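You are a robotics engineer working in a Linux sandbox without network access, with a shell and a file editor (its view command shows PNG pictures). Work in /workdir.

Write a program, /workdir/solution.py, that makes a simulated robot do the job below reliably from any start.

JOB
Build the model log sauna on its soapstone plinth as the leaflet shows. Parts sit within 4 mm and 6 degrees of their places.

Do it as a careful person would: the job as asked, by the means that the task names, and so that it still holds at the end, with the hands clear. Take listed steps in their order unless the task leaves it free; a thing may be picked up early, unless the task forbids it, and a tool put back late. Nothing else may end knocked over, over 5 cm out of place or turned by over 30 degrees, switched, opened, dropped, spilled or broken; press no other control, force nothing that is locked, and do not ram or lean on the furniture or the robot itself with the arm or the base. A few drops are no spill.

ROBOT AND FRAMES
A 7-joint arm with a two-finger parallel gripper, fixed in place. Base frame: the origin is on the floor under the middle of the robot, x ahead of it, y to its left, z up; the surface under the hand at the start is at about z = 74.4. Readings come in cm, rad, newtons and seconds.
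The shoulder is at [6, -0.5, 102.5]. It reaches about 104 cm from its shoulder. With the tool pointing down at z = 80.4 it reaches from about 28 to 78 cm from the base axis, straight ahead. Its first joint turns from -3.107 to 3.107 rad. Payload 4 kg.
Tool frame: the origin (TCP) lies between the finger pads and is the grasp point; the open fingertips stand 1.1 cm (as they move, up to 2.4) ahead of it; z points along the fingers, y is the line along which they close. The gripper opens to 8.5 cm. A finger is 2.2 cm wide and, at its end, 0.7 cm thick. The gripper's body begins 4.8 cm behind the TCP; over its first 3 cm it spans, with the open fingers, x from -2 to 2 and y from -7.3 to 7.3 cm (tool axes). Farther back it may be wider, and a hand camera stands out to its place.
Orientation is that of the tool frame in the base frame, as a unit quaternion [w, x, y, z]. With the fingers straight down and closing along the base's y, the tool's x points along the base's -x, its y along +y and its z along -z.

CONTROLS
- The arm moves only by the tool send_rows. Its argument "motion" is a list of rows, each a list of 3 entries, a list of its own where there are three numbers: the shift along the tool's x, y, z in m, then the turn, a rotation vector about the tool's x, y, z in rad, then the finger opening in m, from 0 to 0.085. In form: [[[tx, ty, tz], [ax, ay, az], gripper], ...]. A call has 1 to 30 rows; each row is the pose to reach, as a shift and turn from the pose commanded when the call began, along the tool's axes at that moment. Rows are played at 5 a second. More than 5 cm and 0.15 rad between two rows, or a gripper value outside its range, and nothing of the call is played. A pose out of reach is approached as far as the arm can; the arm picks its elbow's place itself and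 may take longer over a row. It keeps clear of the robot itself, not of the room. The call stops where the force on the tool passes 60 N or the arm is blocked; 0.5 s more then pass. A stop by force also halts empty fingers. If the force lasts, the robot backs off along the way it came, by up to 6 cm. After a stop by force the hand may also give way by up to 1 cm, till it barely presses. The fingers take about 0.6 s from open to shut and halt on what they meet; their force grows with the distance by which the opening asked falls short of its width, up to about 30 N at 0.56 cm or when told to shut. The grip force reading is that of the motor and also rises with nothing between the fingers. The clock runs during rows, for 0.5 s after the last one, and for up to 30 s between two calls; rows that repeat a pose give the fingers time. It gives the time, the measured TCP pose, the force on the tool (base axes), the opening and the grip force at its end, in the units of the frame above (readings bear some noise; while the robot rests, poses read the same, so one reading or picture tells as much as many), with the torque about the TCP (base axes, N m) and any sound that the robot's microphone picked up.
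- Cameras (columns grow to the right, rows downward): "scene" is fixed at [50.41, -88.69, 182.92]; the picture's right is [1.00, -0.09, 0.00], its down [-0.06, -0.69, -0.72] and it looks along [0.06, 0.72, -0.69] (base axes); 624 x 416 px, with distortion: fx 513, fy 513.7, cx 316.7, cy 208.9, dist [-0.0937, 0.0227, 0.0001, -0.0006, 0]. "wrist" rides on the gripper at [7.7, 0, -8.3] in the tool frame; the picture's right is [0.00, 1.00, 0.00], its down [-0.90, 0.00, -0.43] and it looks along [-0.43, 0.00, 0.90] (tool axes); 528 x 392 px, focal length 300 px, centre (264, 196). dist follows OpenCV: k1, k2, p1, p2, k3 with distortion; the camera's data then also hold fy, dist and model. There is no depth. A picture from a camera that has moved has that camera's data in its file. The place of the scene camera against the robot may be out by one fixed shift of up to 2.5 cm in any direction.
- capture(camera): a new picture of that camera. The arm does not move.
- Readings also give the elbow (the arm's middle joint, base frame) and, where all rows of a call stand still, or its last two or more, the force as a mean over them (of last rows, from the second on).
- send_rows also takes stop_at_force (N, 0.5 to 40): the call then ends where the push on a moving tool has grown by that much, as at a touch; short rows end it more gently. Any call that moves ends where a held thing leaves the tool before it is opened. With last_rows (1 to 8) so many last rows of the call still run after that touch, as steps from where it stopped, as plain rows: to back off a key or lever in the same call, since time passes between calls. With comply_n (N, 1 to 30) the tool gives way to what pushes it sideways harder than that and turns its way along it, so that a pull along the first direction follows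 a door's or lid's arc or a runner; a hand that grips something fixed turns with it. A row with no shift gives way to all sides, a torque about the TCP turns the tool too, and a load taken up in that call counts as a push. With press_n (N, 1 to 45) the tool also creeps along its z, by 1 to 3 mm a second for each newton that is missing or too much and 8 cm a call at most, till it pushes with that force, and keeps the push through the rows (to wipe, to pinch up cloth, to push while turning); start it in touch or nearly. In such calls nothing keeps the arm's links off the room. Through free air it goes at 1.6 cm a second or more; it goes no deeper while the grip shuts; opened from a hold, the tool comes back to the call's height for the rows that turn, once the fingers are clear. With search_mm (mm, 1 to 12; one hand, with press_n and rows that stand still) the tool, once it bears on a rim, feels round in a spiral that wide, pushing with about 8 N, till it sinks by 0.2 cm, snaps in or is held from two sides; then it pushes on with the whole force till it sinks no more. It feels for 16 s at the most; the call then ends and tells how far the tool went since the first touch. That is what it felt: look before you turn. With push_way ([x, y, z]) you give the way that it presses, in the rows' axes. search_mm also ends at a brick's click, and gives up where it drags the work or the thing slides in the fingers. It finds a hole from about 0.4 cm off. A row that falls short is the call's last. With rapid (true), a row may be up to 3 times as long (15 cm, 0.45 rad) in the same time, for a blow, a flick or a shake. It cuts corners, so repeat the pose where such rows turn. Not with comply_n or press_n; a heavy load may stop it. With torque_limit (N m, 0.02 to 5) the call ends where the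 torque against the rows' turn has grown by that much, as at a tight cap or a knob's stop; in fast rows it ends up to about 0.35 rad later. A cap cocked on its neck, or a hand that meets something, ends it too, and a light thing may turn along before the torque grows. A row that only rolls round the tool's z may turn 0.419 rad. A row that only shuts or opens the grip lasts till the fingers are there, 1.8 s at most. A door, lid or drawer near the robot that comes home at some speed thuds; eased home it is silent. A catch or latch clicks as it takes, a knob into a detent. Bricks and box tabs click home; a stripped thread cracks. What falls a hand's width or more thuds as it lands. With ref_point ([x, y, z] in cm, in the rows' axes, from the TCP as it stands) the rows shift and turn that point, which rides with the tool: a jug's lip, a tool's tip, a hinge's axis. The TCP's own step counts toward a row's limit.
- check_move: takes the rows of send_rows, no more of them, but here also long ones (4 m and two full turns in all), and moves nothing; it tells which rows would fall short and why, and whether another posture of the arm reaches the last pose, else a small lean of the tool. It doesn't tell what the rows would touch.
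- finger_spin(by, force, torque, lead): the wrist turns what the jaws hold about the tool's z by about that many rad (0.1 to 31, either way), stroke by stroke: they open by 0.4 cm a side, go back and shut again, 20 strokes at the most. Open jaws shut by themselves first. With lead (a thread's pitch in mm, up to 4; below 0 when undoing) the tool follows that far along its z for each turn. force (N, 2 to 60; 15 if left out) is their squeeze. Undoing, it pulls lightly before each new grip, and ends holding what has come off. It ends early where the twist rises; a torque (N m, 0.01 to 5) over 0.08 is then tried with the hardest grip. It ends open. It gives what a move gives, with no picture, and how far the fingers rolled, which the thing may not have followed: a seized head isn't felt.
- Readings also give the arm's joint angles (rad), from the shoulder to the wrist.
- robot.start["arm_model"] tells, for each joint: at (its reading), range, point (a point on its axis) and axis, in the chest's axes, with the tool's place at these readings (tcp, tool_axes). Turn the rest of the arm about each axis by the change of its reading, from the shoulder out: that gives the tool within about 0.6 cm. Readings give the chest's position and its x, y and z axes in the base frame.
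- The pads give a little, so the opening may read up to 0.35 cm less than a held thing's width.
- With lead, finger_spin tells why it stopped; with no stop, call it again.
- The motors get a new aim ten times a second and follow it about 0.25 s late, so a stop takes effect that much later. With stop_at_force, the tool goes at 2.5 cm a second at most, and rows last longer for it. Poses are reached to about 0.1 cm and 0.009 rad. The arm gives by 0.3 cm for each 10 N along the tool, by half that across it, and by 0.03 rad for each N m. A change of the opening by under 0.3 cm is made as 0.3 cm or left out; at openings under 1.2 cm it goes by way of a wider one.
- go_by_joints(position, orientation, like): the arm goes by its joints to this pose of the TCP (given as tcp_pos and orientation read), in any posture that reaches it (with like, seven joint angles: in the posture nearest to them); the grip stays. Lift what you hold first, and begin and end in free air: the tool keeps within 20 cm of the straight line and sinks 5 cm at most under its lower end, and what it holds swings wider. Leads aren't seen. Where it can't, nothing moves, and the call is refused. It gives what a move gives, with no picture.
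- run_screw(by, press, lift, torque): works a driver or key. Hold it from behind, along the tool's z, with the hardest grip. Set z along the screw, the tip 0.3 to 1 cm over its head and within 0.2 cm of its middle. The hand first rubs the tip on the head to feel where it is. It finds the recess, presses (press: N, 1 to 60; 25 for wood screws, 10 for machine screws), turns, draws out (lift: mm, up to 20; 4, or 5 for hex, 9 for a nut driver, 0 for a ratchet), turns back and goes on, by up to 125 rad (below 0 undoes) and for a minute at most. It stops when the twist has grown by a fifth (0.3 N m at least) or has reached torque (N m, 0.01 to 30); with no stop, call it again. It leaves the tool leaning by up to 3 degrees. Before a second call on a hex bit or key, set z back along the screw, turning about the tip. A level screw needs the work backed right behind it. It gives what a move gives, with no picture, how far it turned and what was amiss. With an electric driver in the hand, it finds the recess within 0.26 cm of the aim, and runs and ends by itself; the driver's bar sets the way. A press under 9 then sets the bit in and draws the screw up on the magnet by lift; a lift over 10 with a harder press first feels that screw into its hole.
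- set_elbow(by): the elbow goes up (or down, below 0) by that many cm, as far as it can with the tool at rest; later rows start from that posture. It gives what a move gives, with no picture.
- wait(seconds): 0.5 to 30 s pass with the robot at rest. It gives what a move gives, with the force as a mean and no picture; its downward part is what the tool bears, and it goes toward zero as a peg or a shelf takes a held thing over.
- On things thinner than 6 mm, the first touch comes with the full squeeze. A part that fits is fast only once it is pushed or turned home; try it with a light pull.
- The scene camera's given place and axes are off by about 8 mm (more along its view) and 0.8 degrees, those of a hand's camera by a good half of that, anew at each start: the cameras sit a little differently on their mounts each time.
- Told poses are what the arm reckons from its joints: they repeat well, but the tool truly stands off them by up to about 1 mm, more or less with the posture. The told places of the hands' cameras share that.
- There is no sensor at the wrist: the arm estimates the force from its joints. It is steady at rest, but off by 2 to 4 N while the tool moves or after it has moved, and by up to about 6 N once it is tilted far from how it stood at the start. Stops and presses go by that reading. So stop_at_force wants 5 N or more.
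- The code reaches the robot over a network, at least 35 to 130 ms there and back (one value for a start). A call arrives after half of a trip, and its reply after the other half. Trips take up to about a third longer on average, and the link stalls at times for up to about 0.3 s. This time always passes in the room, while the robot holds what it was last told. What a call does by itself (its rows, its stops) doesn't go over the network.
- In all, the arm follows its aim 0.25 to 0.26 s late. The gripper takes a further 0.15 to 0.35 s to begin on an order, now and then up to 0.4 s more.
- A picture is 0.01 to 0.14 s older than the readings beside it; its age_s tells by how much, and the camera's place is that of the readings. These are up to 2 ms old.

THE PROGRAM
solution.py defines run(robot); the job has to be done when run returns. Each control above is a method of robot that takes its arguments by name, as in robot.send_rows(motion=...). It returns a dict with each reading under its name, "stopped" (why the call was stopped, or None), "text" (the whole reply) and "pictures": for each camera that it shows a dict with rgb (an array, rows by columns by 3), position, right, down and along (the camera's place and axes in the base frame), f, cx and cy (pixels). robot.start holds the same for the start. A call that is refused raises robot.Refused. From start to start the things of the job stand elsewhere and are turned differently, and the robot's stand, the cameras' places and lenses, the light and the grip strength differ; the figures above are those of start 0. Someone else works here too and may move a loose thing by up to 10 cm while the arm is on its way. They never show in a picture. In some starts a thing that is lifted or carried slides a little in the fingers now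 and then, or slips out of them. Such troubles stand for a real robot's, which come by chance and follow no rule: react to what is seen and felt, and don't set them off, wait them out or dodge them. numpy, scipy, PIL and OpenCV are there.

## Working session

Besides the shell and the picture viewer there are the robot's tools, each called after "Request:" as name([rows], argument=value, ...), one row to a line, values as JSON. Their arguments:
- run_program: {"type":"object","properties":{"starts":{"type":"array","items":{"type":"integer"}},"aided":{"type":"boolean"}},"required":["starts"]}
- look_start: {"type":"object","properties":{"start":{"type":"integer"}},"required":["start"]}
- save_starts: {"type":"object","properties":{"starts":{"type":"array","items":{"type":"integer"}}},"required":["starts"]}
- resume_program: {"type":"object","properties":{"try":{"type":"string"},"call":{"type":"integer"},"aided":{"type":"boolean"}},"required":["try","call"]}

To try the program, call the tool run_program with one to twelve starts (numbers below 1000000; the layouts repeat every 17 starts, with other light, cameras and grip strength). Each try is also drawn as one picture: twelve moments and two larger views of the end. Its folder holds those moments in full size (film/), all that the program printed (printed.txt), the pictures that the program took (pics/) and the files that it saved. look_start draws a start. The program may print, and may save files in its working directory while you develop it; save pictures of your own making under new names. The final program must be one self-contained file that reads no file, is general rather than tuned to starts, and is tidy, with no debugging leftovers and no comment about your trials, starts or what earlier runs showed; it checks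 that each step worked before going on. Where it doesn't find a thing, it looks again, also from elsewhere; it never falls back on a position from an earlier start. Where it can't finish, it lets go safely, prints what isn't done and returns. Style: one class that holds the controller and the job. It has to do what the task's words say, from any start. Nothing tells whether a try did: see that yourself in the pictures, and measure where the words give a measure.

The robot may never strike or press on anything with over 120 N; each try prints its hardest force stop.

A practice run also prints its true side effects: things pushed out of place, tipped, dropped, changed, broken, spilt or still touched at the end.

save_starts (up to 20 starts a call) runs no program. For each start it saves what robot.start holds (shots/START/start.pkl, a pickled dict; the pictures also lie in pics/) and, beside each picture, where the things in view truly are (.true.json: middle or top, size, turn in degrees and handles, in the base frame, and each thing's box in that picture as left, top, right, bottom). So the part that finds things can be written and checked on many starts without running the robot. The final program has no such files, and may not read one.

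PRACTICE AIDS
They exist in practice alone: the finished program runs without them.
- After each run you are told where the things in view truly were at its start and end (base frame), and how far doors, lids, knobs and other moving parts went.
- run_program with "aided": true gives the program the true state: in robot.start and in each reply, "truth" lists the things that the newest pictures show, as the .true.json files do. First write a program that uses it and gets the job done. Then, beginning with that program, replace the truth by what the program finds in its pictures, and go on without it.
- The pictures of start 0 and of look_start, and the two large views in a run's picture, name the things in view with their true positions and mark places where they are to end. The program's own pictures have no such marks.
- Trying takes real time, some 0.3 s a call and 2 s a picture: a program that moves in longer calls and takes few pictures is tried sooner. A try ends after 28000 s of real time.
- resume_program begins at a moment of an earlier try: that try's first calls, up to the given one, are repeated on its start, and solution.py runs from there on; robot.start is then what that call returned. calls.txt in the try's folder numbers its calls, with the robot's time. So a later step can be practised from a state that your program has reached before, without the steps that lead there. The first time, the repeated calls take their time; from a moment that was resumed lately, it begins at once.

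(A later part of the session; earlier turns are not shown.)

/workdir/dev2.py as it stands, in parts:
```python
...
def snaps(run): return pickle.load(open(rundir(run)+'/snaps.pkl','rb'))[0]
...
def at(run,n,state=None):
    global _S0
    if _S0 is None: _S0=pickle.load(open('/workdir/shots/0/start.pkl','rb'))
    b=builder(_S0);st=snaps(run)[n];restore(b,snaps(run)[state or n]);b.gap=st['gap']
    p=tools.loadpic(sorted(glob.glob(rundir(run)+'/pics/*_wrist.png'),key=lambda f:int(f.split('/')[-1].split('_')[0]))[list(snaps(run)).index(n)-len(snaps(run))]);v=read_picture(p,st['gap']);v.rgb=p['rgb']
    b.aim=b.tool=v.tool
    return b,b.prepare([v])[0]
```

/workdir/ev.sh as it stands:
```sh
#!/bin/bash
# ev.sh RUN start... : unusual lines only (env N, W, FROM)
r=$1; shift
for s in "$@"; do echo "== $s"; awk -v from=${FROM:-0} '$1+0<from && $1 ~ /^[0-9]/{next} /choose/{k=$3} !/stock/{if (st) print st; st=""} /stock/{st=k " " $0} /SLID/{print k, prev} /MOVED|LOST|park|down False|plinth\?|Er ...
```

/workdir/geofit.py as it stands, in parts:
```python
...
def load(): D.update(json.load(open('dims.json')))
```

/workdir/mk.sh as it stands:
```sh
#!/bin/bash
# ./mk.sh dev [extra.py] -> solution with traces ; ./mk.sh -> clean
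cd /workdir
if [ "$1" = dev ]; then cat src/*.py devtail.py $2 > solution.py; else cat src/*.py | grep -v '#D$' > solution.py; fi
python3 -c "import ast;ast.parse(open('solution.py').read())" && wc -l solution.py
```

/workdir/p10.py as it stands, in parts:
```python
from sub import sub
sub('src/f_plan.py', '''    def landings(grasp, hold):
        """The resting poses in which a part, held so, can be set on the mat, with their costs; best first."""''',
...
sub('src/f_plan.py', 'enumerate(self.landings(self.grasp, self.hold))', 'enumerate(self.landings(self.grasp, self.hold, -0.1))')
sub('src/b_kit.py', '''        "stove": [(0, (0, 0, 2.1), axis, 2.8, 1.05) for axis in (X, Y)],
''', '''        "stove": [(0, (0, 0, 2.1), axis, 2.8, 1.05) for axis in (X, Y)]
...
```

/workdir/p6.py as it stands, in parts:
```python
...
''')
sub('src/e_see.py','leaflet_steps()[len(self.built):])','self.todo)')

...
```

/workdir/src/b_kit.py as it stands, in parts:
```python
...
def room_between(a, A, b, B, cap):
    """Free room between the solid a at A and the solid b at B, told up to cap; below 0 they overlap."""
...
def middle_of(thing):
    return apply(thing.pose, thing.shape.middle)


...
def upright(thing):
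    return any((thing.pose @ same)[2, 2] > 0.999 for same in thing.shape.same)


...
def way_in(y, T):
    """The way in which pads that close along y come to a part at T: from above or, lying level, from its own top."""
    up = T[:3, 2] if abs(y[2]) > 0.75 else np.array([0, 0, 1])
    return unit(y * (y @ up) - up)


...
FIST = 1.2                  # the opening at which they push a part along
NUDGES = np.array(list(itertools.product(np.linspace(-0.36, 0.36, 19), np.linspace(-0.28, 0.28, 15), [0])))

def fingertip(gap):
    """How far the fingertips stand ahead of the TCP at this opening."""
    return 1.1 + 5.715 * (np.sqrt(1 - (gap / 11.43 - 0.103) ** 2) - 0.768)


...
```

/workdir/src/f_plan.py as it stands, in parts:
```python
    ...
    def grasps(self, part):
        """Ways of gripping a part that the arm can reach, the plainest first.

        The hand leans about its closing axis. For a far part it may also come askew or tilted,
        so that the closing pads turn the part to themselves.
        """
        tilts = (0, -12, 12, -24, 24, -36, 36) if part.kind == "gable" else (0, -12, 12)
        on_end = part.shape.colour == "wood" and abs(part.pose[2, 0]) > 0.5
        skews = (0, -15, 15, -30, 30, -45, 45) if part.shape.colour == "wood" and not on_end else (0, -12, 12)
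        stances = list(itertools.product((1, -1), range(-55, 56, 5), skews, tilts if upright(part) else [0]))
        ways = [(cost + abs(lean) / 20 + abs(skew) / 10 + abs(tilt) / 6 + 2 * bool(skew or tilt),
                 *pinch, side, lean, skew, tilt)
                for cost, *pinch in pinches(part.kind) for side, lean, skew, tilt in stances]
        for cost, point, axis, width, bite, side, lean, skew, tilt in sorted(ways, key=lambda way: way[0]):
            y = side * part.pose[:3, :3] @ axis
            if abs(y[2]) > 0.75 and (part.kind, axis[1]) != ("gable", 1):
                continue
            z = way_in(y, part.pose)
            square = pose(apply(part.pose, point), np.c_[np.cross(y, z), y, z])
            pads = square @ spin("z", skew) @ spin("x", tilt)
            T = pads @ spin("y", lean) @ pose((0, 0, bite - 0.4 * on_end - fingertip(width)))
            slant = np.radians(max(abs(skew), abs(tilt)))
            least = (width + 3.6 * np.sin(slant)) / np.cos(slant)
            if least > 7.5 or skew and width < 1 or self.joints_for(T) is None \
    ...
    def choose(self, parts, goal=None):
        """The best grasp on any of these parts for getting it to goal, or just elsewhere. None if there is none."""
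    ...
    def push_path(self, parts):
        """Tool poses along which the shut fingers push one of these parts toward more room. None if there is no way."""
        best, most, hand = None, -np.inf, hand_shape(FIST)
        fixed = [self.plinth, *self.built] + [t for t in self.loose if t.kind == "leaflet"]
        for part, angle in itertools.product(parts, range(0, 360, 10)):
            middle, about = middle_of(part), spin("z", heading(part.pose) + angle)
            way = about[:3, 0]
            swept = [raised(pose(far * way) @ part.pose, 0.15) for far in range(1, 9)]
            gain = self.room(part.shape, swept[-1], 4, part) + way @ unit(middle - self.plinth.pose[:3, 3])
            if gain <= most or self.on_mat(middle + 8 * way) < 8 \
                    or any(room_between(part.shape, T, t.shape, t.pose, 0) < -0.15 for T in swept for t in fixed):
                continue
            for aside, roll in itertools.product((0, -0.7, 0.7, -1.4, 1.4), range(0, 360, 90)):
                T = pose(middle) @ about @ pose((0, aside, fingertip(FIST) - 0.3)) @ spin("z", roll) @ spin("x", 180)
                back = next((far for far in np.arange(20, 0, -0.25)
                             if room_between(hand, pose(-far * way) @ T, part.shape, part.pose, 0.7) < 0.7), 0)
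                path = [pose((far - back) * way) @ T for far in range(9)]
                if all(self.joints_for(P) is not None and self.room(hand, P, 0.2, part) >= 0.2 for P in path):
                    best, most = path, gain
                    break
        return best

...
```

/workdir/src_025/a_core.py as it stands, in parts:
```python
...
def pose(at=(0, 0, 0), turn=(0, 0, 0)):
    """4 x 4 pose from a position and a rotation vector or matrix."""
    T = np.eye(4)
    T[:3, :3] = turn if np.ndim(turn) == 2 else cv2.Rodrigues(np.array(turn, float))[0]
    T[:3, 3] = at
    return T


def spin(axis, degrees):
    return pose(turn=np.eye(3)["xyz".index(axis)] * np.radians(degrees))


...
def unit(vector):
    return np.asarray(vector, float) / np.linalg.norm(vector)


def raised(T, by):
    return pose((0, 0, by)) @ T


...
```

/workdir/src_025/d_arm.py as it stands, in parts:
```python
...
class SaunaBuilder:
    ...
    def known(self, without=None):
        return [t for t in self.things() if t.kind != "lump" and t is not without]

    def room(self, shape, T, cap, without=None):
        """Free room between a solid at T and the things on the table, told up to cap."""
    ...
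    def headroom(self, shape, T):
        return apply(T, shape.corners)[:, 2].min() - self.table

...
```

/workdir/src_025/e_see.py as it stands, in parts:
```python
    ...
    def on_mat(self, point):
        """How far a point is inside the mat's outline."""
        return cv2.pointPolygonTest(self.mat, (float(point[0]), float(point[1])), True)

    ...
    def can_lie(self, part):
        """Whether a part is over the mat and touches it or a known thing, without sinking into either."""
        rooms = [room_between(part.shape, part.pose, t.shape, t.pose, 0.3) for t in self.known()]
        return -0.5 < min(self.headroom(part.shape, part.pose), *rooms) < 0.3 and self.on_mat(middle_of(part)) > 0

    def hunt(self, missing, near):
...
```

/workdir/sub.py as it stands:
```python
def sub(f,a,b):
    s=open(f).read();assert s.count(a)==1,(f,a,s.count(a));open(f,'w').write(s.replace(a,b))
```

```bash
cd /workdir && for s in 241 242 244 245; do k=19; [ $s = 244 ] && k=18; n=$(grep "NOTE dropped" runs/028_start$s/trace.txt | grep " $k " | head -1 | awk '{print $1}'); FROM=$n N=26 W=170 ./ev.sh 028 $s; done
```

```text
== 241
 831 NOTE dropped chimney 19 0.25 20 cm to go
 831 LOST chimney [42.8 25.22 92.83] 1.56
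 858 stock 14 miss {'chimney': 1} extra {} []
 873 NOTE hunt chimney plinth 7 [62.08 58.57 77.7 ] [ 0.47 -0.41 0.78] [0.07 0.56]
chimney 879 MOVED
chimney 882 NOTE missed
chimney 909 stock 14 miss {'chimney': 1} extra {} []
chimney 924 NOTE hunt chimney plinth 7 None
chimney 933 NOTE hunt chimney chimney 3 [63.22 60.46 79.62] [-0.63 -0.78 0.03] [0.06 0.54]
chimney 940 MOVED
chimney 943 NOTE missed
chimney 970 stock 14 miss {'chimney': 1} extra {} []
chimney 985 NOTE hunt chimney plinth 7 None
chimney 994 NOTE hunt chimney chimney 3 [64.21 60.09 79.91] [-0.05 0.88 -0.47] [0.05 0.46]
chimney 1022 stock 14 miss {'chimney': 1} extra {} []
chimney 1037 NOTE hunt chimney plinth 7 [63.76 60.11 78.42] [ 0.76 -0.29 -0.58] [0.07 0.56]
chimney 1043 MOVED
chimney 1046 NOTE missed
chimney 1074 stock 14 miss {'chimney': 1} extra {'lump': 1} ['lump' [115.18 25.26 74.04] [0. 0. 1.]]
chimney 1089 NOTE hunt chimney plinth 7 None
chimney 1098 NOTE hunt chimney chimney 3 [65.16 61.96 79.89] [-0.69 0.72 0.01] [0.05 0.52]
chimney 1101 confirm chimney 0.42 0.10 0.1 [ 0. 0. 0. 0. 15. 0.]
chimney 1101 NOTE missed
chimney 1128 stock 14 miss {'chimney': 1} extra {} []
chimney 1143 NOTE hunt chimney plinth 7 None
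chimney 1152 NOTE hunt chimney chimney 3 [66.26 61.58 84.87] [-0.07 -0.83 0.56] [0.07 0.5 ]
== 242
 697 NOTE dropped chimney 19 0.42 16 cm to go
 697 LOST chimney [49.29 12.55 97.54] 1.45
 729 stock 16 miss {'chimney': 1} extra {} []
 744 NOTE hunt chimney plinth 7 [67.87 44.47 79.12] [-0.82 0.12 -0.56] [0.09 0.54]
chimney 747 confirm chimney 0.38 0.43 1.8 [0. 1. 0. 0. 8. 2.]
chimney 747 NOTE missed
chimney 778 stock 16 miss {'chimney': 1} extra {} []
chimney 793 NOTE hunt chimney plinth 7 [67.69 45.92 77.2 ] [-0.57 0.47 0.67] [0.08 0.55]
chimney 796 confirm chimney 0.22 0.17 0.2 [ 0. 0. 0. 0. 11. 3.]
chimney 796 NOTE missed
chimney 827 stock 16 miss {'chimney': 1} extra {} []
chimney 842 NOTE hunt chimney plinth 7 [67.43 45.84 77.73] [-0.21 0.56 -0.81] [0.09 0.62]
chimney 845 confirm chimney 0.46 0.09 2.0 [0. 0. 0. 0. 9. 1.]
chimney 849 MOVED
chimney 852 NOTE missed
chimney 883 stock 16 miss {'chimney': 1} extra {} []
chimney 897 NOTE hunt chimney plinth 7 [68.21 43.44 79.74] [0.88 0.04 0.48] [0.07 0.57]
chimney 899 confirm chimney 0.26 0.05 1.6 [0. 0. 0. 0. 7. 3.]
chimney 899 NOTE missed
chimney 931 stock 16 miss {'chimney': 1} extra {} []
chimney 945 NOTE hunt chimney plinth 7 [66.58 44.86 79.41] [-0.51 -0.02 -0.86] [0.06 0.44]
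chimney 948 confirm chimney 0.22 0.09 4.4 [0. 0. 0. 0. 5. 7.]
chimney 948 NOTE missed
chimney 979 stock 16 miss {'chimney': 1} extra {} []
chimney 993 NOTE hunt chimney plinth 7 [66.73 44.67 79.23] [-0.76 -0.54 -0.35] [0.07 0.45]
chimney 996 confirm chimney 0.48 0.01 0.5 [0. 0. 0. 0. 7. 3.]
== 244
 604 NOTE dropped gable 16 0.31 18 cm to go
 604 LOST gable [55.58 30.14 93.64] 0.56
 641 stock 18 []
 643 placed long log 0.00 0.00 0.0
 643 NOTE second look
 651 NOTE audit 3 []
gable 661 hold 0.82 [0. 0.28] 0.2
gable 666 hold 0.74 [ 0.06 -0.06] 0.0
gable 677 LOST gable [58.2 21.12 84.79] 0.56
gable 713 stock 18 []
gable 714 NOTE audit 1 []
roof 740 NOTE dropped roof 18 0.82 8 cm to go
roof 740 LOST roof [ 49.28 34.18 100.19] 1.8
roof 777 stock 18 miss {'roof': 1} extra {'lump': 1} ['lump' [58.85 16.18 75.09] [0. 0. 1.]]
roof 792 NOTE hunt roof lump 7 [59.05 17.15 78.96] [-0. -0. -1.] [0.1 0.5]
roof 793 placed gable 0.00 0.00 0.0
roof 793 NOTE second look
roof 801 placed gable 0.89 0.39 0.1
roof 801 NOTE second look
roof 808 placed gable 0.88 0.36 0.3
roof 808 NOTE audit 2 ['gable']
roof 845 stock 18 miss {'gable': 1 'roof': 1} extra {'lump': 1} ['lump' [59.25 15.79 75.09] [0. 0. 1.]]
roof 860 NOTE hunt gable lump 7 None
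roof 860 NOTE hunt roof lump 7 [59.05 17.14 78.98] [-0. -0. -1.] [0.1  0.51]
roof 875 NOTE hunt gable plinth 7 [50.68 39.39 87.15] [-0.  -0.01 1. ] [0.14 0.81]
gable 881 NOTE straighten
== 245
 899 NOTE dropped chimney 19 0.57 19 cm to go
 899 LOST chimney [59.17 32.31 99.97] 1.57
 936 stock 18 ['chimney' [79.16 20.44 75.6 ] [1.  0.  0.06]]
 939 NOTE audit 1 []
 975 stock 18 ['chimney' [79.14 20.43 75.6 ] [1.  0.  0.06]]
 1013 stock 18 ['chimney' [79.15 20.44 75.6 ] [1.  0.  0.06]]
 1051 stock 18 ['chimney' [79.21 20.46 75.6 ] [1.  0.  0.06]]
 1089 stock 18 ['chimney' [79.23 20.45 75.6 ] [1.  0.  0.06]]
 1127 stock 18 ['chimney' [79.15 20.43 75.6 ] [1.  0.  0.06]]
```

View /workdir/runs/028_start242/film.png

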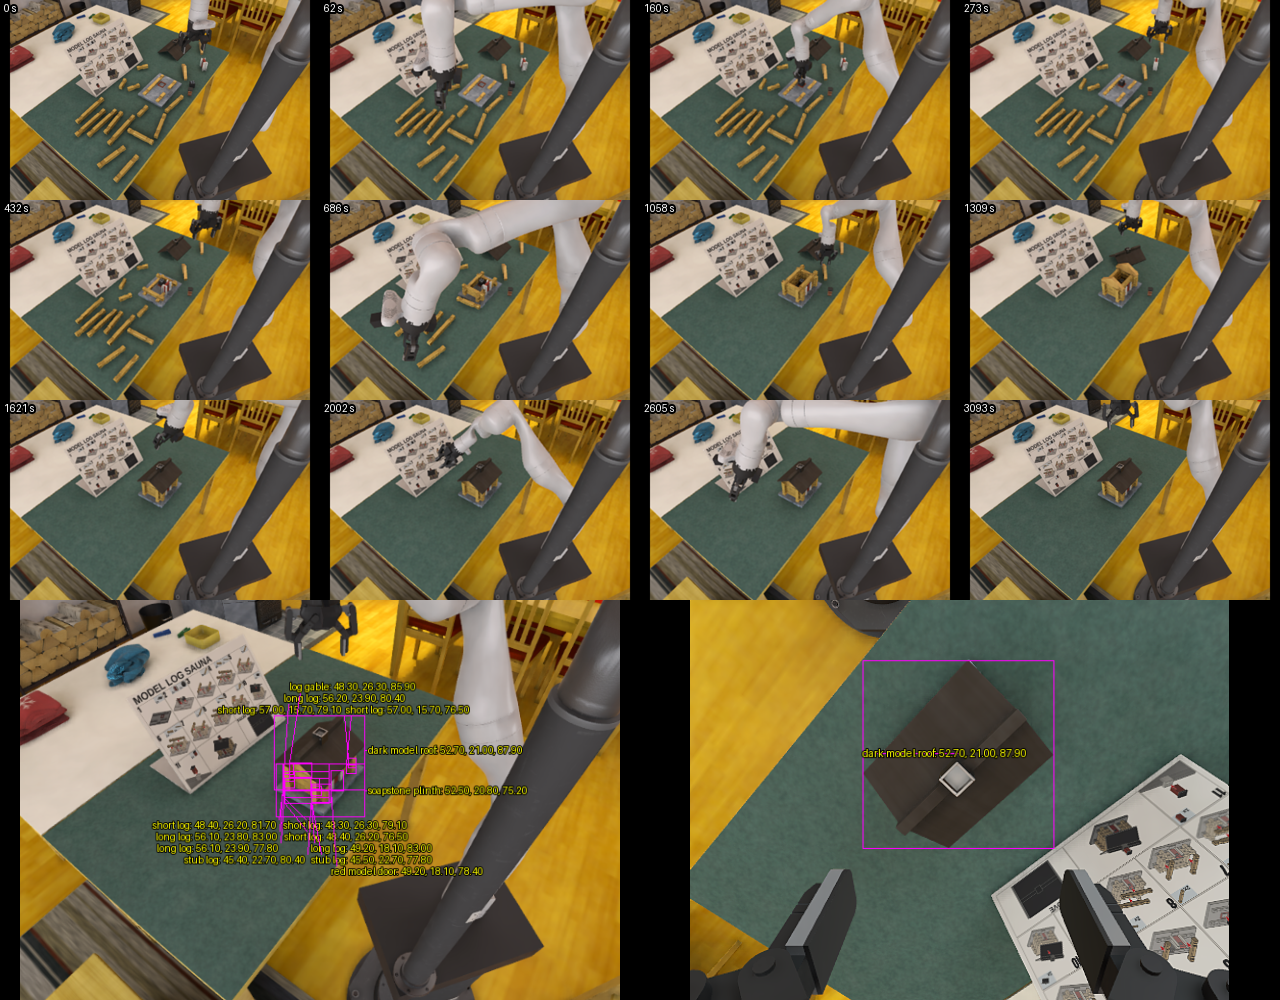

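```bash
cd /workdir && cat src/c_vision.py | sed -n '300,409p'; cat pv.py
```

```text
    """Distance (cm) and angle (degrees) between two poses of a shape, its symmetries allowed for."""
    middle = pose(shape.middle)
    return min((apart(A @ S @ middle, B @ middle) for S in shape.same), key=lambda gap: gap[1])


def headings(thing, step):
    """Copies of a thing, turned about its middle in steps of so many degrees; none looks like another."""
    middle, copies = pose(middle_of(thing)), []
    for turn in range(0, 360, step):
        T = middle @ spin("z", turn) @ inv(middle) @ thing.pose
        if all(misfit(thing.shape, T, other.pose)[1] > 1 for other in copies):
            copies.append(thing_of(thing.kind, T))
    return copies


def depth_map(view, things):
    """For each pixel, the depth at which its ray meets one of these things."""
    rows, columns = np.mgrid[1:view.size[1]:3, 1:view.size[0]:3]
    ahead = np.c_[(np.c_[columns.ravel(), rows.ravel()] - view.centre) / view.f, np.ones(rows.size)]
    depth = np.full(rows.size, 1e3)
    for thing in things:
        camera = inv(thing.pose) @ view.camera
        eye, points = camera[:3, 3], apply(camera, ahead)
        hit = ray_entries(thing.shape.bounds, eye, points)[:, 0] < depth
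        depth[hit] = np.minimum(depth[hit], ray_entries(thing.shape.planes, eye, points[hit]).min(1))
    return cv2.resize(depth.reshape(rows.shape), view.size, interpolation=cv2.INTER_NEAREST) * ~view.fingers


def stray_signs(view, things, colour):
    """What a view shows beyond the known things: how far each pixel is from a strange edge of each of
    eight directions, whether it speaks for a part of this colour, and the depth up to which one would show."""
    field = edge_field(view)
    strong, angle = np.linalg.norm(field, axis=2) > 0.55, np.arctan2(field[..., 1], field[..., 0])
    known = np.full(strong.shape, np.nan, np.float32)
    for thing in things:
        for at, (x, y) in zip(*edge_pixels(thing, view, visible_edges(thing, view, things))):
            cv2.line(known, *np.rint(at + np.outer((-2, 2), (y, -x))).astype(int).tolist(), 2 * np.arctan2(y, x), 3)
    strange = strong & ~(np.cos(angle - known) > 0.8) & ~view.fingers & ~grown(view.labels == MAT, -1)
    gaps = [cv2.distanceTransform(np.uint8(~strange | (np.cos(angle - k * np.pi / 4) < 0.8)), cv2.DIST_L2, 3)
            for k in range(8)]
    alike = filled(view.size, [pixels(view, apply(t.pose, v))
                               for t in things if t.shape.colour in (colour, "stone") for v in t.shape.pieces])
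    tint = np.where(grown(np.isin(view.labels, TINTS[colour]), 2), 0.5 * ~grown(alike, 4), -1.0)
    depth = depth_map(view, things)
    depth[[0, -1]] = depth[:, [0, -1]] = 0
    return np.dstack(gaps).ravel(), np.float32(tint).ravel(), np.float32(depth).ravel()


def stray_score(edges, poses, view, signs, blur):
    """For each pose, how well a part with these edge samples accounts for a view's stray signs."""
    gaps, tint, depth = signs
    seen = np.float32(inv(view.camera) @ poses)[:, :3]
    turns = seen[..., :3].reshape(-1, 3)
    at, way, one, other = ((turns @ np.float32(edges[:, k:k + 3].T)).reshape(len(poses), 3, -1) for k in (0, 3, 6, 9))
    at += seen[..., 3:]
    x, y, z = at[:, 0] / at[:, 2].clip(1), at[:, 1] / at[:, 2].clip(1), at[:, 2]
    column, row = (np.int32(v * view.f + (c + 0.5)).clip(0, n - 1)
                   for v, c, n in zip((x, y), view.centre.tolist(), view.size))
    cell = row * view.size[0] + column
    direction = np.int32(np.arctan2(way[:, 1] - y * way[:, 2], way[:, 0] - x * way[:, 2]) * (8 / np.pi) + 12.5) & 7
    shows = (z < depth[cell] + 0.4) & (((one * at).sum(1) < 0) | ((other * at).sum(1) < 0))
    return (shows * (np.exp(-gaps[8 * cell + direction] / blur) - 0.2 + 0.4 * tint[cell])).mean(1)


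def find_stray(kind, low, high, views, things):
    """Guesses, best first, at a part that lies anyhow among other things, with its middle between two corners."""
    def scores(poses, samples, blur):
        some = edges[dice.permutation(len(edges))[:samples]]
        return np.mean([stray_score(some, poses, view, sign, blur) for view, sign in zip(views, signs)], axis=0)

    def scattered(poses, count, shift):
        more = poses[np.arange(count) % len(poses)]
        moves = dice.normal(size=(count, 6)) * shift * dice.exponential(size=(count, 1))
        more[:, :3, :3] = more[:, :3, :3] @ Rotation.from_rotvec(1.5 * moves[:, 3:] / levers).as_matrix()
        more[:, :3, 3] += moves[:, :3]
        return np.vstack([poses, more])

    shape, dice = SHAPES[kind], np.random.default_rng()
    signs = [stray_signs(view, things, shape.colour) for view in views]
    edges = shape.edges - np.r_[shape.middle, np.zeros(9)]
    levers = np.linalg.norm((shape.high - shape.middle) * (1 - np.eye(3)), axis=1)
    guesses = []
    for _ in range(8):
        poses = np.tile(np.eye(4), (30000, 1, 1))
        poses[:, :3, :3] = Rotation.from_quat(dice.normal(size=(len(poses), 4))).as_matrix()
        poses[:, :3, 3] = dice.uniform(low, high, (len(poses), 3))
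        for keep, shift in zip(np.geomspace(600, 10, 12).astype(int), np.geomspace(1.2, 0.1, 12)):
            poses = scattered(poses[np.argsort(-scores(poses, 48, 2 + 10 * shift))[:keep]], 800 + 8 * keep, shift)
        thing = thing_of(kind, poses[0] @ pose(-shape.middle))
        support = fit(thing, views, things, FREE, edges=(5, 3, 2, 2))
        merit = support * scores((thing.pose @ pose(shape.middle))[None], len(edges), 2)[0]
        thing.merit = merit, support  #D
        if support > 0.42 and merit > 0.04 and colours_match(thing, coverage(thing, views), 0):
            guesses.append((merit, thing))
    return [thing for _, thing in sorted(guesses, key=lambda guess: -guess[0])]


def top_sign(kind, T, views, things):
    """How plainly a stove's stones or a door's window show where they would with the part at T."""
    if kind == "stove":
        normal, grid = T[:3, 2], (np.linspace(-0.7, 0.7, 5), np.linspace(-0.7, 0.7, 5), [3.3])
    else:
        normal, grid = T[:3, 1], (np.linspace(-0.4, 0.4, 4), (-0.61, 0.61), np.linspace(4.25, 5, 4))
    points, signs = apply(T, list(itertools.product(*grid))), [0.08]
    for view in views:
        at = pixels(view, points[in_sight(view, points, things)])
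        if len(at) > 12 and abs(unit(view.camera[:3, 3] - points[0]) @ normal) > 0.3:
            dark = np.isin(pick(view.labels, at), (MAT, DARK))
            signs.append(pick(view.light, at).std() if kind == "stove" else dark.mean())
    return np.mean(signs)
import sys,cv2,numpy as np,glob
run=sys.argv[1];T=[]
for n in sys.argv[2:]:
    im=cv2.imread('runs/%s/pics/%03d_wrist.png'%(run,int(n)));im=cv2.resize(im,(330,245),interpolation=cv2.INTER_AREA);cv2.putText(im,n,(3,16),0,.6,(0,255,255),2);T.append(im)
while len(T)%4:T.append(0*T[0])
cv2.imwrite('v/m.png',np.vstack([np.hstack(T[i:i+4]) for i in range(0,len(T),4)]))
```

View /workdir/runs/028_start244/film.png

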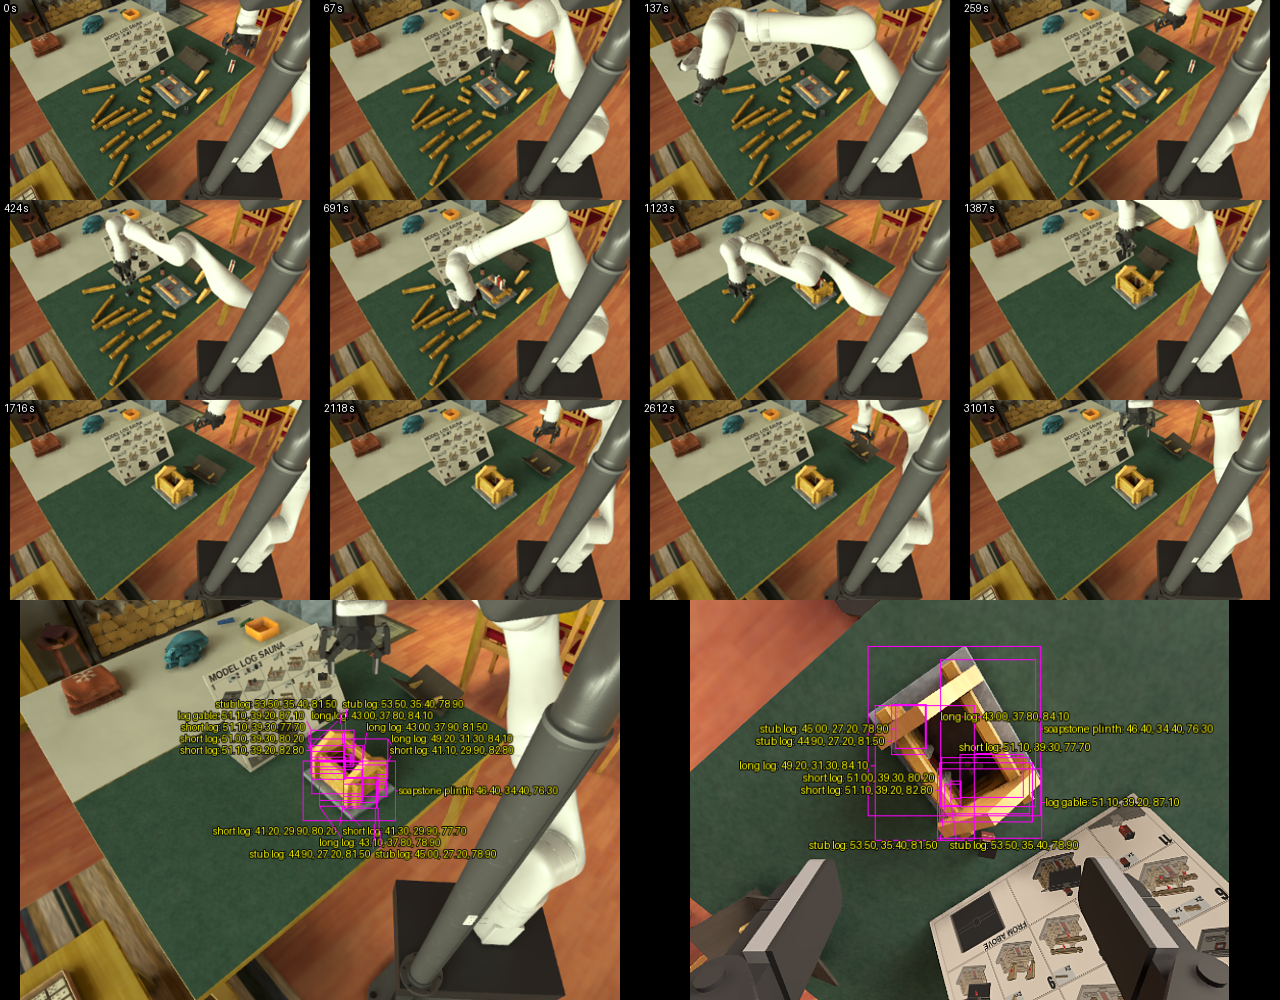

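```bash
cd /workdir && FROM=876 N=30 W=170 ./ev.sh 028 244; grep -h LOST runs/0{19,23}_start*/trace.txt | awk '{print $3}' | sort | uniq -c
```

```text
== 244
 881 NOTE straighten
 895 NOTE push [52.1 25.98 81.11] [57.04 19.69 81.11]
 938 stock 18 ['roof' [62.34 11.79 82.94] [-0. 0. -1.]]
 939 placed gable 0.00 0.00 0.0
 939 NOTE second look
 947 NOTE audit 2 []
 947 NOTE push [55.71 20.26 81.14] [60.64 13.96 81.14]
 990 stock 18 ['roof' [66.51 6.48 82.94] [-0. 0. -1.]]
 991 placed gable 0.00 0.00 0.0
 991 NOTE second look
 999 NOTE audit 2 []
 999 NOTE push [59.87 14.93 81.14] [64.81 8.64 81.14]
 1041 stock 18 ['roof' [70.62 1.18 82.94] [-0. 0. -1.]]
 1042 placed gable 0.00 0.00 0.0
 1042 NOTE second look
 1050 NOTE audit 2 []
 1050 NOTE push [66.78 12.81 81.14] [69.29 5.21 81.14]
 1093 stock 18 ['roof' [71.7  -4.12 82.94] [-0. 0. -1.]]
 1094 placed gable 0.00 0.00 0.0
 1094 NOTE second look
 1102 NOTE audit 2 []
 1102 NOTE push [ 61.27 -10.55 81.14] [68.08 -6.35 81.14]
 1143 stock 18 ['roof' [77.25 0.14 82.94] [-0. 0. -1.]]
 1144 placed gable 0.00 0.00 0.0
 1144 NOTE second look
 1152 NOTE audit 2 []
 1152 NOTE push [67.43 -7.17 81.14] [73.84 -2.39 81.14]
 1194 stock 18 miss {'roof': 1} extra {'lump': 1} ['lump' [84.27 3.1  75.09] [0. 0. 1.]]
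 1203 NOTE hunt roof lump 3 None
 1218 NOTE hunt roof plinth 7 None
      1 door
      2 gable
      8 long
      5 short
      1 stove
      3 stub
```

```bash
cd /workdir
cat > p11.py <<'EOF'
from sub import sub
sub('src/f_plan.py', '''        skews = (0, -15, 15, -30, 30, -45, 45) if part.shape.colour == "wood" and not on_end else (0, -12, 12)
        stances = list(itertools.product((1, -1), range(-55, 56, 5), skews, tilts if upright(part) else [0]))
''', '''        skews = (0, -15, 15, -30, 30, -45, 45) if part.shape.colour == "wood" and not on_end else (0, -12, 12)
        stances = list(itertools.product((1, -1), range(-55, 56, 5), skews, tilts if upright(part) else [0]))
        steepest = STEEP if part.kind == "roof" else 0.75
''')
sub('src/f_plan.py', 'if abs(y[2]) > 0.75 and', 'if abs(y[2]) > steepest and')
sub('src/b_kit.py', 'up = T[:3, 2] if abs(y[2]) > 0.75 else', 'up = T[:3, 2] if abs(y[2]) > STEEP else')
sub('src/b_kit.py', '''NUDGES = ''', '''STEEP = 0.88                # rise of the closing axis beyond which the pads count as lying level
NUDGES = ''')
sub('src/f_plan.py', '''        """Tool poses along which the shut fingers push one of these parts toward more room. None if there is no way."""''',
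'''        """Tool poses along which the shut fingers push one of these parts into the open and within reach, or None."""''')
sub('src/f_plan.py', '''            if gain <= most or self.on_mat''', '''            gain -= max(0, np.linalg.norm((middle + 8 * way - self.shoulder)[:2]) - 56) / 2
            if gain <= most or self.on_mat''')
sub('src/f_plan.py', '''            for aside, roll in itertools.product((0, -0.7, 0.7, -1.4, 1.4), range(0, 360, 90)):
                T = pose(middle) @ about @ pose((0, aside, fingertip(FIST) - 0.3)) @ spin("z", roll) @ spin("x", 180)
''', '''            outward = unit(np.cross(middle - self.shoulder, (0, 0, 1)))
            for lean, aside, roll in itertools.product((0, 20, 40), (0, -0.7, 0.7, -1.4, 1.4), range(0, 360, 90)):
                T = pose(middle, outward * np.radians(lean)) @ about @ pose((0, aside, fingertip(FIST) - 0.3))
                T = T @ spin("z", roll) @ spin("x", 180)
                T = raised(T, max(0, 0.4 - self.headroom(hand, T)))
''')
sub('src/e_see.py', '''        """Whether a part is over the mat and touches it or a known thing, without sinking into either."""
        rooms = [room_between(part.shape, part.pose, t.shape, t.pose, 0.3) for t in self.known()]
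        return -0.5 < min(self.headroom(part.shape, part.pose), *rooms) < 0.3 and self.on_mat(middle_of(part)) > 0
''', '''        """Whether a part is over the mat and rests on it or on the kit, without sinking into either."""
        rooms = [room_between(part.shape, part.pose, t.shape, t.pose, 0.3) for t in self.known() if t.kind != "leaflet"]
        return -0.5 < min(self.headroom(part.shape, part.pose), *rooms) < 0.3 and self.on_mat(middle_of(part)) > 0
''')
EOF
python3 p11.py; python3 lint.py; cat mkres.py; cat > t45.py <<'EOF'
from dev2 import *
import time
for run,n,k in (('028_start245',939,'chimney'),('028_start244',939,'roof')):
    n=min(m for m in snaps(run) if m>=n)
    b,v=at(run,n);b.verbose=1;b.todo=b.todo[len(b.built):]
    parts=[t for t in b.loose if t.kind==k];print(parts[0].pose.round(2))
    t=time.time();g=b.choose(parts);print(g and g.room,time.time()-t)
    t=time.time();p=b.push_path(parts);print(p and (p[0][:3,3],p[-1][:3,3],p[0][:3,2]),time.time()-t)
EOF
OMP_NUM_THREADS=1 python3 t45.py
```

```text
unused attr __init__
unused run
unused field tag
# mkres.py RUN n : writes expE.py that restores the builder's state at snapshot n
import sys,pickle,base64
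st=pickle.load(open('/workdir/runs/%s/snaps.pkl'%sys.argv[1],'rb'))[0][int(sys.argv[2])]
open('/workdir/expE.py','w').write('''

def EXPERIMENT(b):
    import base64
    restore(b, pickle.loads(base64.b64decode(%r)))
    for t in b.built:
        k = min(range(len(b.todo)), key=lambda k: misfit(t.shape, t.pose, b.plinth.pose @ b.todo[k][2])[0] + 9 * (b.todo[k][1] != t.kind))
        t.step = b.todo.pop(k)
    b.take_stock()
    for _ in range(%s):
        if b.todo and len(b.misses) < 15: b.advance()
'''%(base64.b64encode(pickle.dumps(st)),sys.argv[3] if len(sys.argv)>3 else 12))
[[ 0.02  0.96 -0.26 79.16]
 [-0.06  0.26  0.96 20.44]
 [ 1.    0.    0.06 75.6 ]
 [ 0.    0.    0.    1.  ]]
None 0.023151874542236328
(array([83.085, 24.818, 77.734]), array([75.851, 21.403, 77.734]), array([ 0.327,  0.102, -0.94 ])) 1.249934434890747
[[-0.79 -0.62  0.   62.34]
 [-0.62  0.79  0.   11.79]
 [-0.    0.   -1.   82.94]
 [ 0.    0.    0.    1.  ]]
choose roof [62.335 11.793 82.94 ] cost 6.00 19.64 2.2 [-2.767 -4.434  4.416] [ 0.103  0.91  -0.401]
0.6 0.41193532943725586
(array([62.848, 27.034, 81.141]), array([62.579, 19.039, 81.141]), array([-0.,  0., -1.])) 0.07927536964416504
```

```bash
cd /workdir && python3 - <<'EOF'
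import pickle
for r in ('028_start245','028_start244'):
    S=pickle.load(open('/workdir/runs/%s/snaps.pkl'%r,'rb'))[0];print([n for n in S if 930<n<950])
EOF
python3 mkres.py 028_start245 939 && ./mk.sh dev expE.py; sed -n '938,941p' runs/028_start245/calls.txt | cut -c1-150
```

```text
[931, 933, 936, 937, 939, 940, 942, 944, 946, 948]
[931, 933, 935, 938, 939, 942, 944, 946, 947]
1800 solution.py
938 2020.0 s send_rows
939 2020.1 s capture
940 2024.1 s capture
941 2027.3 s send_rows
```

Request:
resume_program(try="028_start245", call=939, aided=true)

```text
start 245: the program ran to its end; ended at 2296 s after 132 calls; force stops 0; side effects: none; picture: runs/029_start245/film.png
truly, at the start (base frame, cm): soapstone plinth middle [48.3, 36.8, 75.8], turned -41.0 degrees; short log middle [11.1, 46.2, 75.7], turned 136.0 degrees; short log middle [16.5, 47.5, 75.7], turned -41.0 degrees; short log middle [14.0, 54.4, 75.7], turned -42.0 degrees; short log middle [26.6, 43.0, 75.7], turned -42.0 degrees; short log middle [17.6, 56.6, 75.7], turned -44.0 degrees; short log middle [30.9, 47.2, 75.7], turned -40.0 degrees; long log middle [22.5, 60.1, 75.7], turned -42.0 degrees; long log middle [30.1, 58.6, 75.7], turned -43.0 degrees; long log middle [27.1, 67.7, 75.7], turned -45.0 degrees; long log middle [34.7, 67.9, 75.7], turned -49.0 degrees; stub log middle [38.4, 20.7, 75.7], turned 131.0 degrees; stub log middle [45.4, 54.4, 75.7], turned 45.0 degrees; stub log middle [63.7, 42.6, 75.7], turned -87.0 degrees; stub log middle [47.9, 73.9, 75.7], turned -89.0 degrees; log gable middle [43.9, 24.0, 77.4], turned 148.0 degrees
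truly, at the end (base frame, cm): soapstone plinth middle [48.3, 36.8, 75.8], turned -41.0 degrees; short log middle [43.3, 41.5, 79.7], turned -131.0 degrees; short log middle [53.5, 32.5, 79.7], turned -131.0 degrees; short log middle [43.2, 41.5, 82.3], turned 49.0 degrees; short log middle [43.3, 41.5, 77.2], turned 49.0 degrees; short log middle [53.5, 32.5, 77.2], turned -131.0 degrees; long log middle [51.4, 40.4, 83.6], turned 139.0 degrees; long log middle [45.4, 33.6, 83.6], turned -42.0 degrees; long log middle [51.3, 40.4, 78.5], turned -41.0 degrees; long log middle [51.3, 40.4, 81.0], turned -41.0 degrees; stub log middle [41.0, 37.5, 81.0], turned 139.0 degrees; stub log middle [41.0, 37.5, 78.5], turned 138.0 degrees; log gable middle [43.2, 41.5, 86.6], turned 49.0 degrees; red model door middle [45.4, 33.6, 79.1], turned -41.0 degrees; dark model roof middle [48.4, 37.0, 88.5], turned 139.0 degrees; model chimney middle [48.4, 36.9, 93.8], turned -132.0 degrees
built 20 calls 132 real 169 cpu 9 lost 0
```

```bash
cd /workdir && W=150 ./ev.sh 029 245; python3 mkres.py 028_start244 939 8 && ./mk.sh dev expE.py
```

```text
== 245
 36 stock 18 ['chimney' [79.17 20.45 75.6 ] [1.  0.  0.06]]
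 36 NOTE push [83.49 25.1 77.73] [76.3 21.6 77.73]
 81 stock 18 ['chimney' [74.88 18.02 75.6 ] [1.  0.  0.06]]
 81 NOTE posture
 86 NOTE audit 1 []
chimney 95 park [73.72 17.68 74.52] [0. 0. 1.]
chimney 120 down False [-0.03 0.03 0.96] 0.31 [-1.0 1.3 2.5]
chimney 121 seat 0.98 [ 0.08 -0.03 0.97] [0. 0. 0.]
1800 solution.py
```

Request:
resume_program(try="028_start244", call=939, aided=true)

```text
start 244: the program ran to its end; ended at 3694 s after 592 calls; force stops 0; side effects: none; picture: runs/030_start244/film.png
truly, at the start (base frame, cm): soapstone plinth middle [46.4, 34.4, 76.3], turned 43.0 degrees; short log middle [-1.6, 56.2, 76.2], turned 162.0 degrees; short log middle [13.9, 40.2, 76.2], turned -48.0 degrees; short log middle [9.0, 57.0, 76.2], turned -38.0 degrees; short log middle [19.4, 45.2, 76.2], turned -43.0 degrees; short log middle [11.6, 61.8, 76.2], turned 139.0 degrees; short log middle [26.2, 51.1, 76.2], turned -49.0 degrees; long log middle [24.5, 61.1, 76.2], turned 129.0 degrees; long log middle [44.6, 78.3, 76.2], turned -71.0 degrees; long log middle [24.6, 67.3, 76.2], turned -43.0 degrees; long log middle [30.7, 71.7, 76.2], turned -20.0 degrees; stub log middle [38.0, 50.7, 76.2], turned -116.0 degrees; stub log middle [44.2, 50.0, 76.2], turned 52.0 degrees; stub log middle [29.0, 36.3, 76.2], turned -106.0 degrees; stub log middle [54.3, 52.2, 76.2], turned 124.0 degrees; log gable middle [43.8, 16.8, 77.9], turned -39.0 degrees
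truly, at the end (base frame, cm): soapstone plinth middle [46.1, 34.7, 76.3], turned 42.0 degrees; short log middle [50.8, 39.7, 82.8], turned 133.0 degrees; short log middle [40.8, 30.3, 77.7], turned -48.0 degrees; short log middle [50.8, 39.6, 80.2], turned -47.0 degrees; short log middle [50.9, 39.5, 77.7], turned -48.0 degrees; short log middle [40.8, 30.4, 82.8], turned 133.0 degrees; short log middle [40.9, 30.3, 80.2], turned -47.0 degrees; long log middle [42.8, 38.3, 78.9], turned 43.0 degrees; long log middle [48.8, 31.9, 84.1], turned 43.0 degrees; long log middle [42.7, 38.3, 81.5], turned -137.0 degrees; long log middle [42.7, 38.3, 84.1], turned -137.0 degrees; stub log middle [44.5, 27.6, 78.9], turned -138.0 degrees; stub log middle [53.2, 35.6, 78.9], turned 43.0 degrees; stub log middle [44.5, 27.7, 81.5], turned -137.0 degrees; stub log middle [53.2, 35.7, 81.5], turned 43.0 degrees; log gable middle [50.8, 39.8, 87.1], turned 133.0 degrees
built 16 calls 592 real 1198 cpu 327 lost 1
```

```bash
cd /workdir && cut -c1-190 runs/030_start244/trace.txt | head -42
```

```text
  27 stock 14 miss {} extra {} [('roof', array([62.32, 11.74, 82.94]), array([-0.,  0., -1.]))]
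  31 stock 16 miss {} extra {} [('roof', array([62.34, 11.76, 82.94]), array([-0.,  0., -1.]))]
  36 stock 18 miss {} extra {} [('roof', array([62.34, 11.75, 82.94]), array([-0.,  0., -1.]))]
  36   q [-0.24  0.96 -1.15  1.1   0.77  1.56  1.94]
  36 NOTE posture
  38 choose roof [62.34 11.75 82.94] cost 6.00 19.64 2.2 [-2.77 -4.43  4.42] [ 0.1   0.91 -0.4 ]
  40   confirm roof 0.66 0.08 0.2 [ 0.  0.  5.  0. 88. 56.]
  43   gap 0.52 30.7 [ 0.15  0.04 -0.08] [-0.51  1.24 -0.28  1.17 -0.89  1.29  1.13]
  44   gripped 0.72 0.71 0.01 [-0.13 -0.02  0.08]
  46 choose roof [63.59  8.07 85.09] cost 2.00 7.64 4.6 [-5.29  0.    5.49] [ 0.13 -0.63 -0.77]
  46   park [63.59  8.07 85.09] [1. 0. 0.]
  49   hold 0.62 [-0.01  0.01] 0.0
  52   down True [ 0.05 -0.01  0.02] 0.18 [1.5, -3.1, -0.6]
  53   hold 0.66 [-0.01  0.01] 0.0
  59   placed roof 0.47 0.08 0.5
  59 NOTE second look
  65   placed roof 0.52 0.15 0.9
  65   q [-0.08  0.75 -0.58  1.03  0.29  1.41  1.11]
  65 choose roof [63.49  8.07 85.08] cost 2.00 7.63 4.6 [-5.27 -0.    5.51] [ 0.14 -0.63 -0.77]
  67   confirm roof 0.66 0.10 0.1 [  0.   0.   1.   1. 170. 136.]
  70   gap 2.96 32.7 [0.02 0.03 0.01] [ 0.46  1.01 -0.3   1.11  0.87  1.49  0.84]
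  71   gripped 0.29 0.69 0.00 [-0.07  0.    0.05]
  72   play 0.08 0.4 stopped in row 5: the held thing left the tool; the commanded pose is now the measured one []
  72 LOST roof [61.76 15.56 90.49] 1.8
  99 stock 14 miss {'roof': 1} extra {'lump': 1} [('lump', array([64.34, 11.62, 75.09]), array([0., 0., 1.]))]
 103 stock 16 miss {'roof': 1} extra {'lump': 1} [('lump', array([62.24, 10.89, 75.09]), array([0., 0., 1.]))]
 108 stock 18 miss {'roof': 1} extra {'lump': 1} [('lump', array([65.15, 12.01, 75.09]), array([0., 0., 1.]))]
 110   play 0.80 1.1 None []
 112   play 2.00 3.3 None []
 113   play 0.82 1.3 None []
 115   play 1.36 5.5 None []
 116   play 1.81 1.8 None []
 117   play 1.65 1.9 None []
 118   play 3.84 0.8 stopped in row 10: the arm was blocked (hand on something outside); the commanded pose is now the measured one []
 128 NOTE hunt roof lump 7 None
 130   play 0.54 0.9 None []
 134   play 0.72 1.0 None []
 143 NOTE hunt roof plinth 7 None
 159 NOTE hunt roof roof 7 None
 159   q [-0.29  0.98 -1.04  1.12  0.73  1.48  2.15]
 160   placed gable 0.00 0.00 0.0
 160 NOTE second look
```

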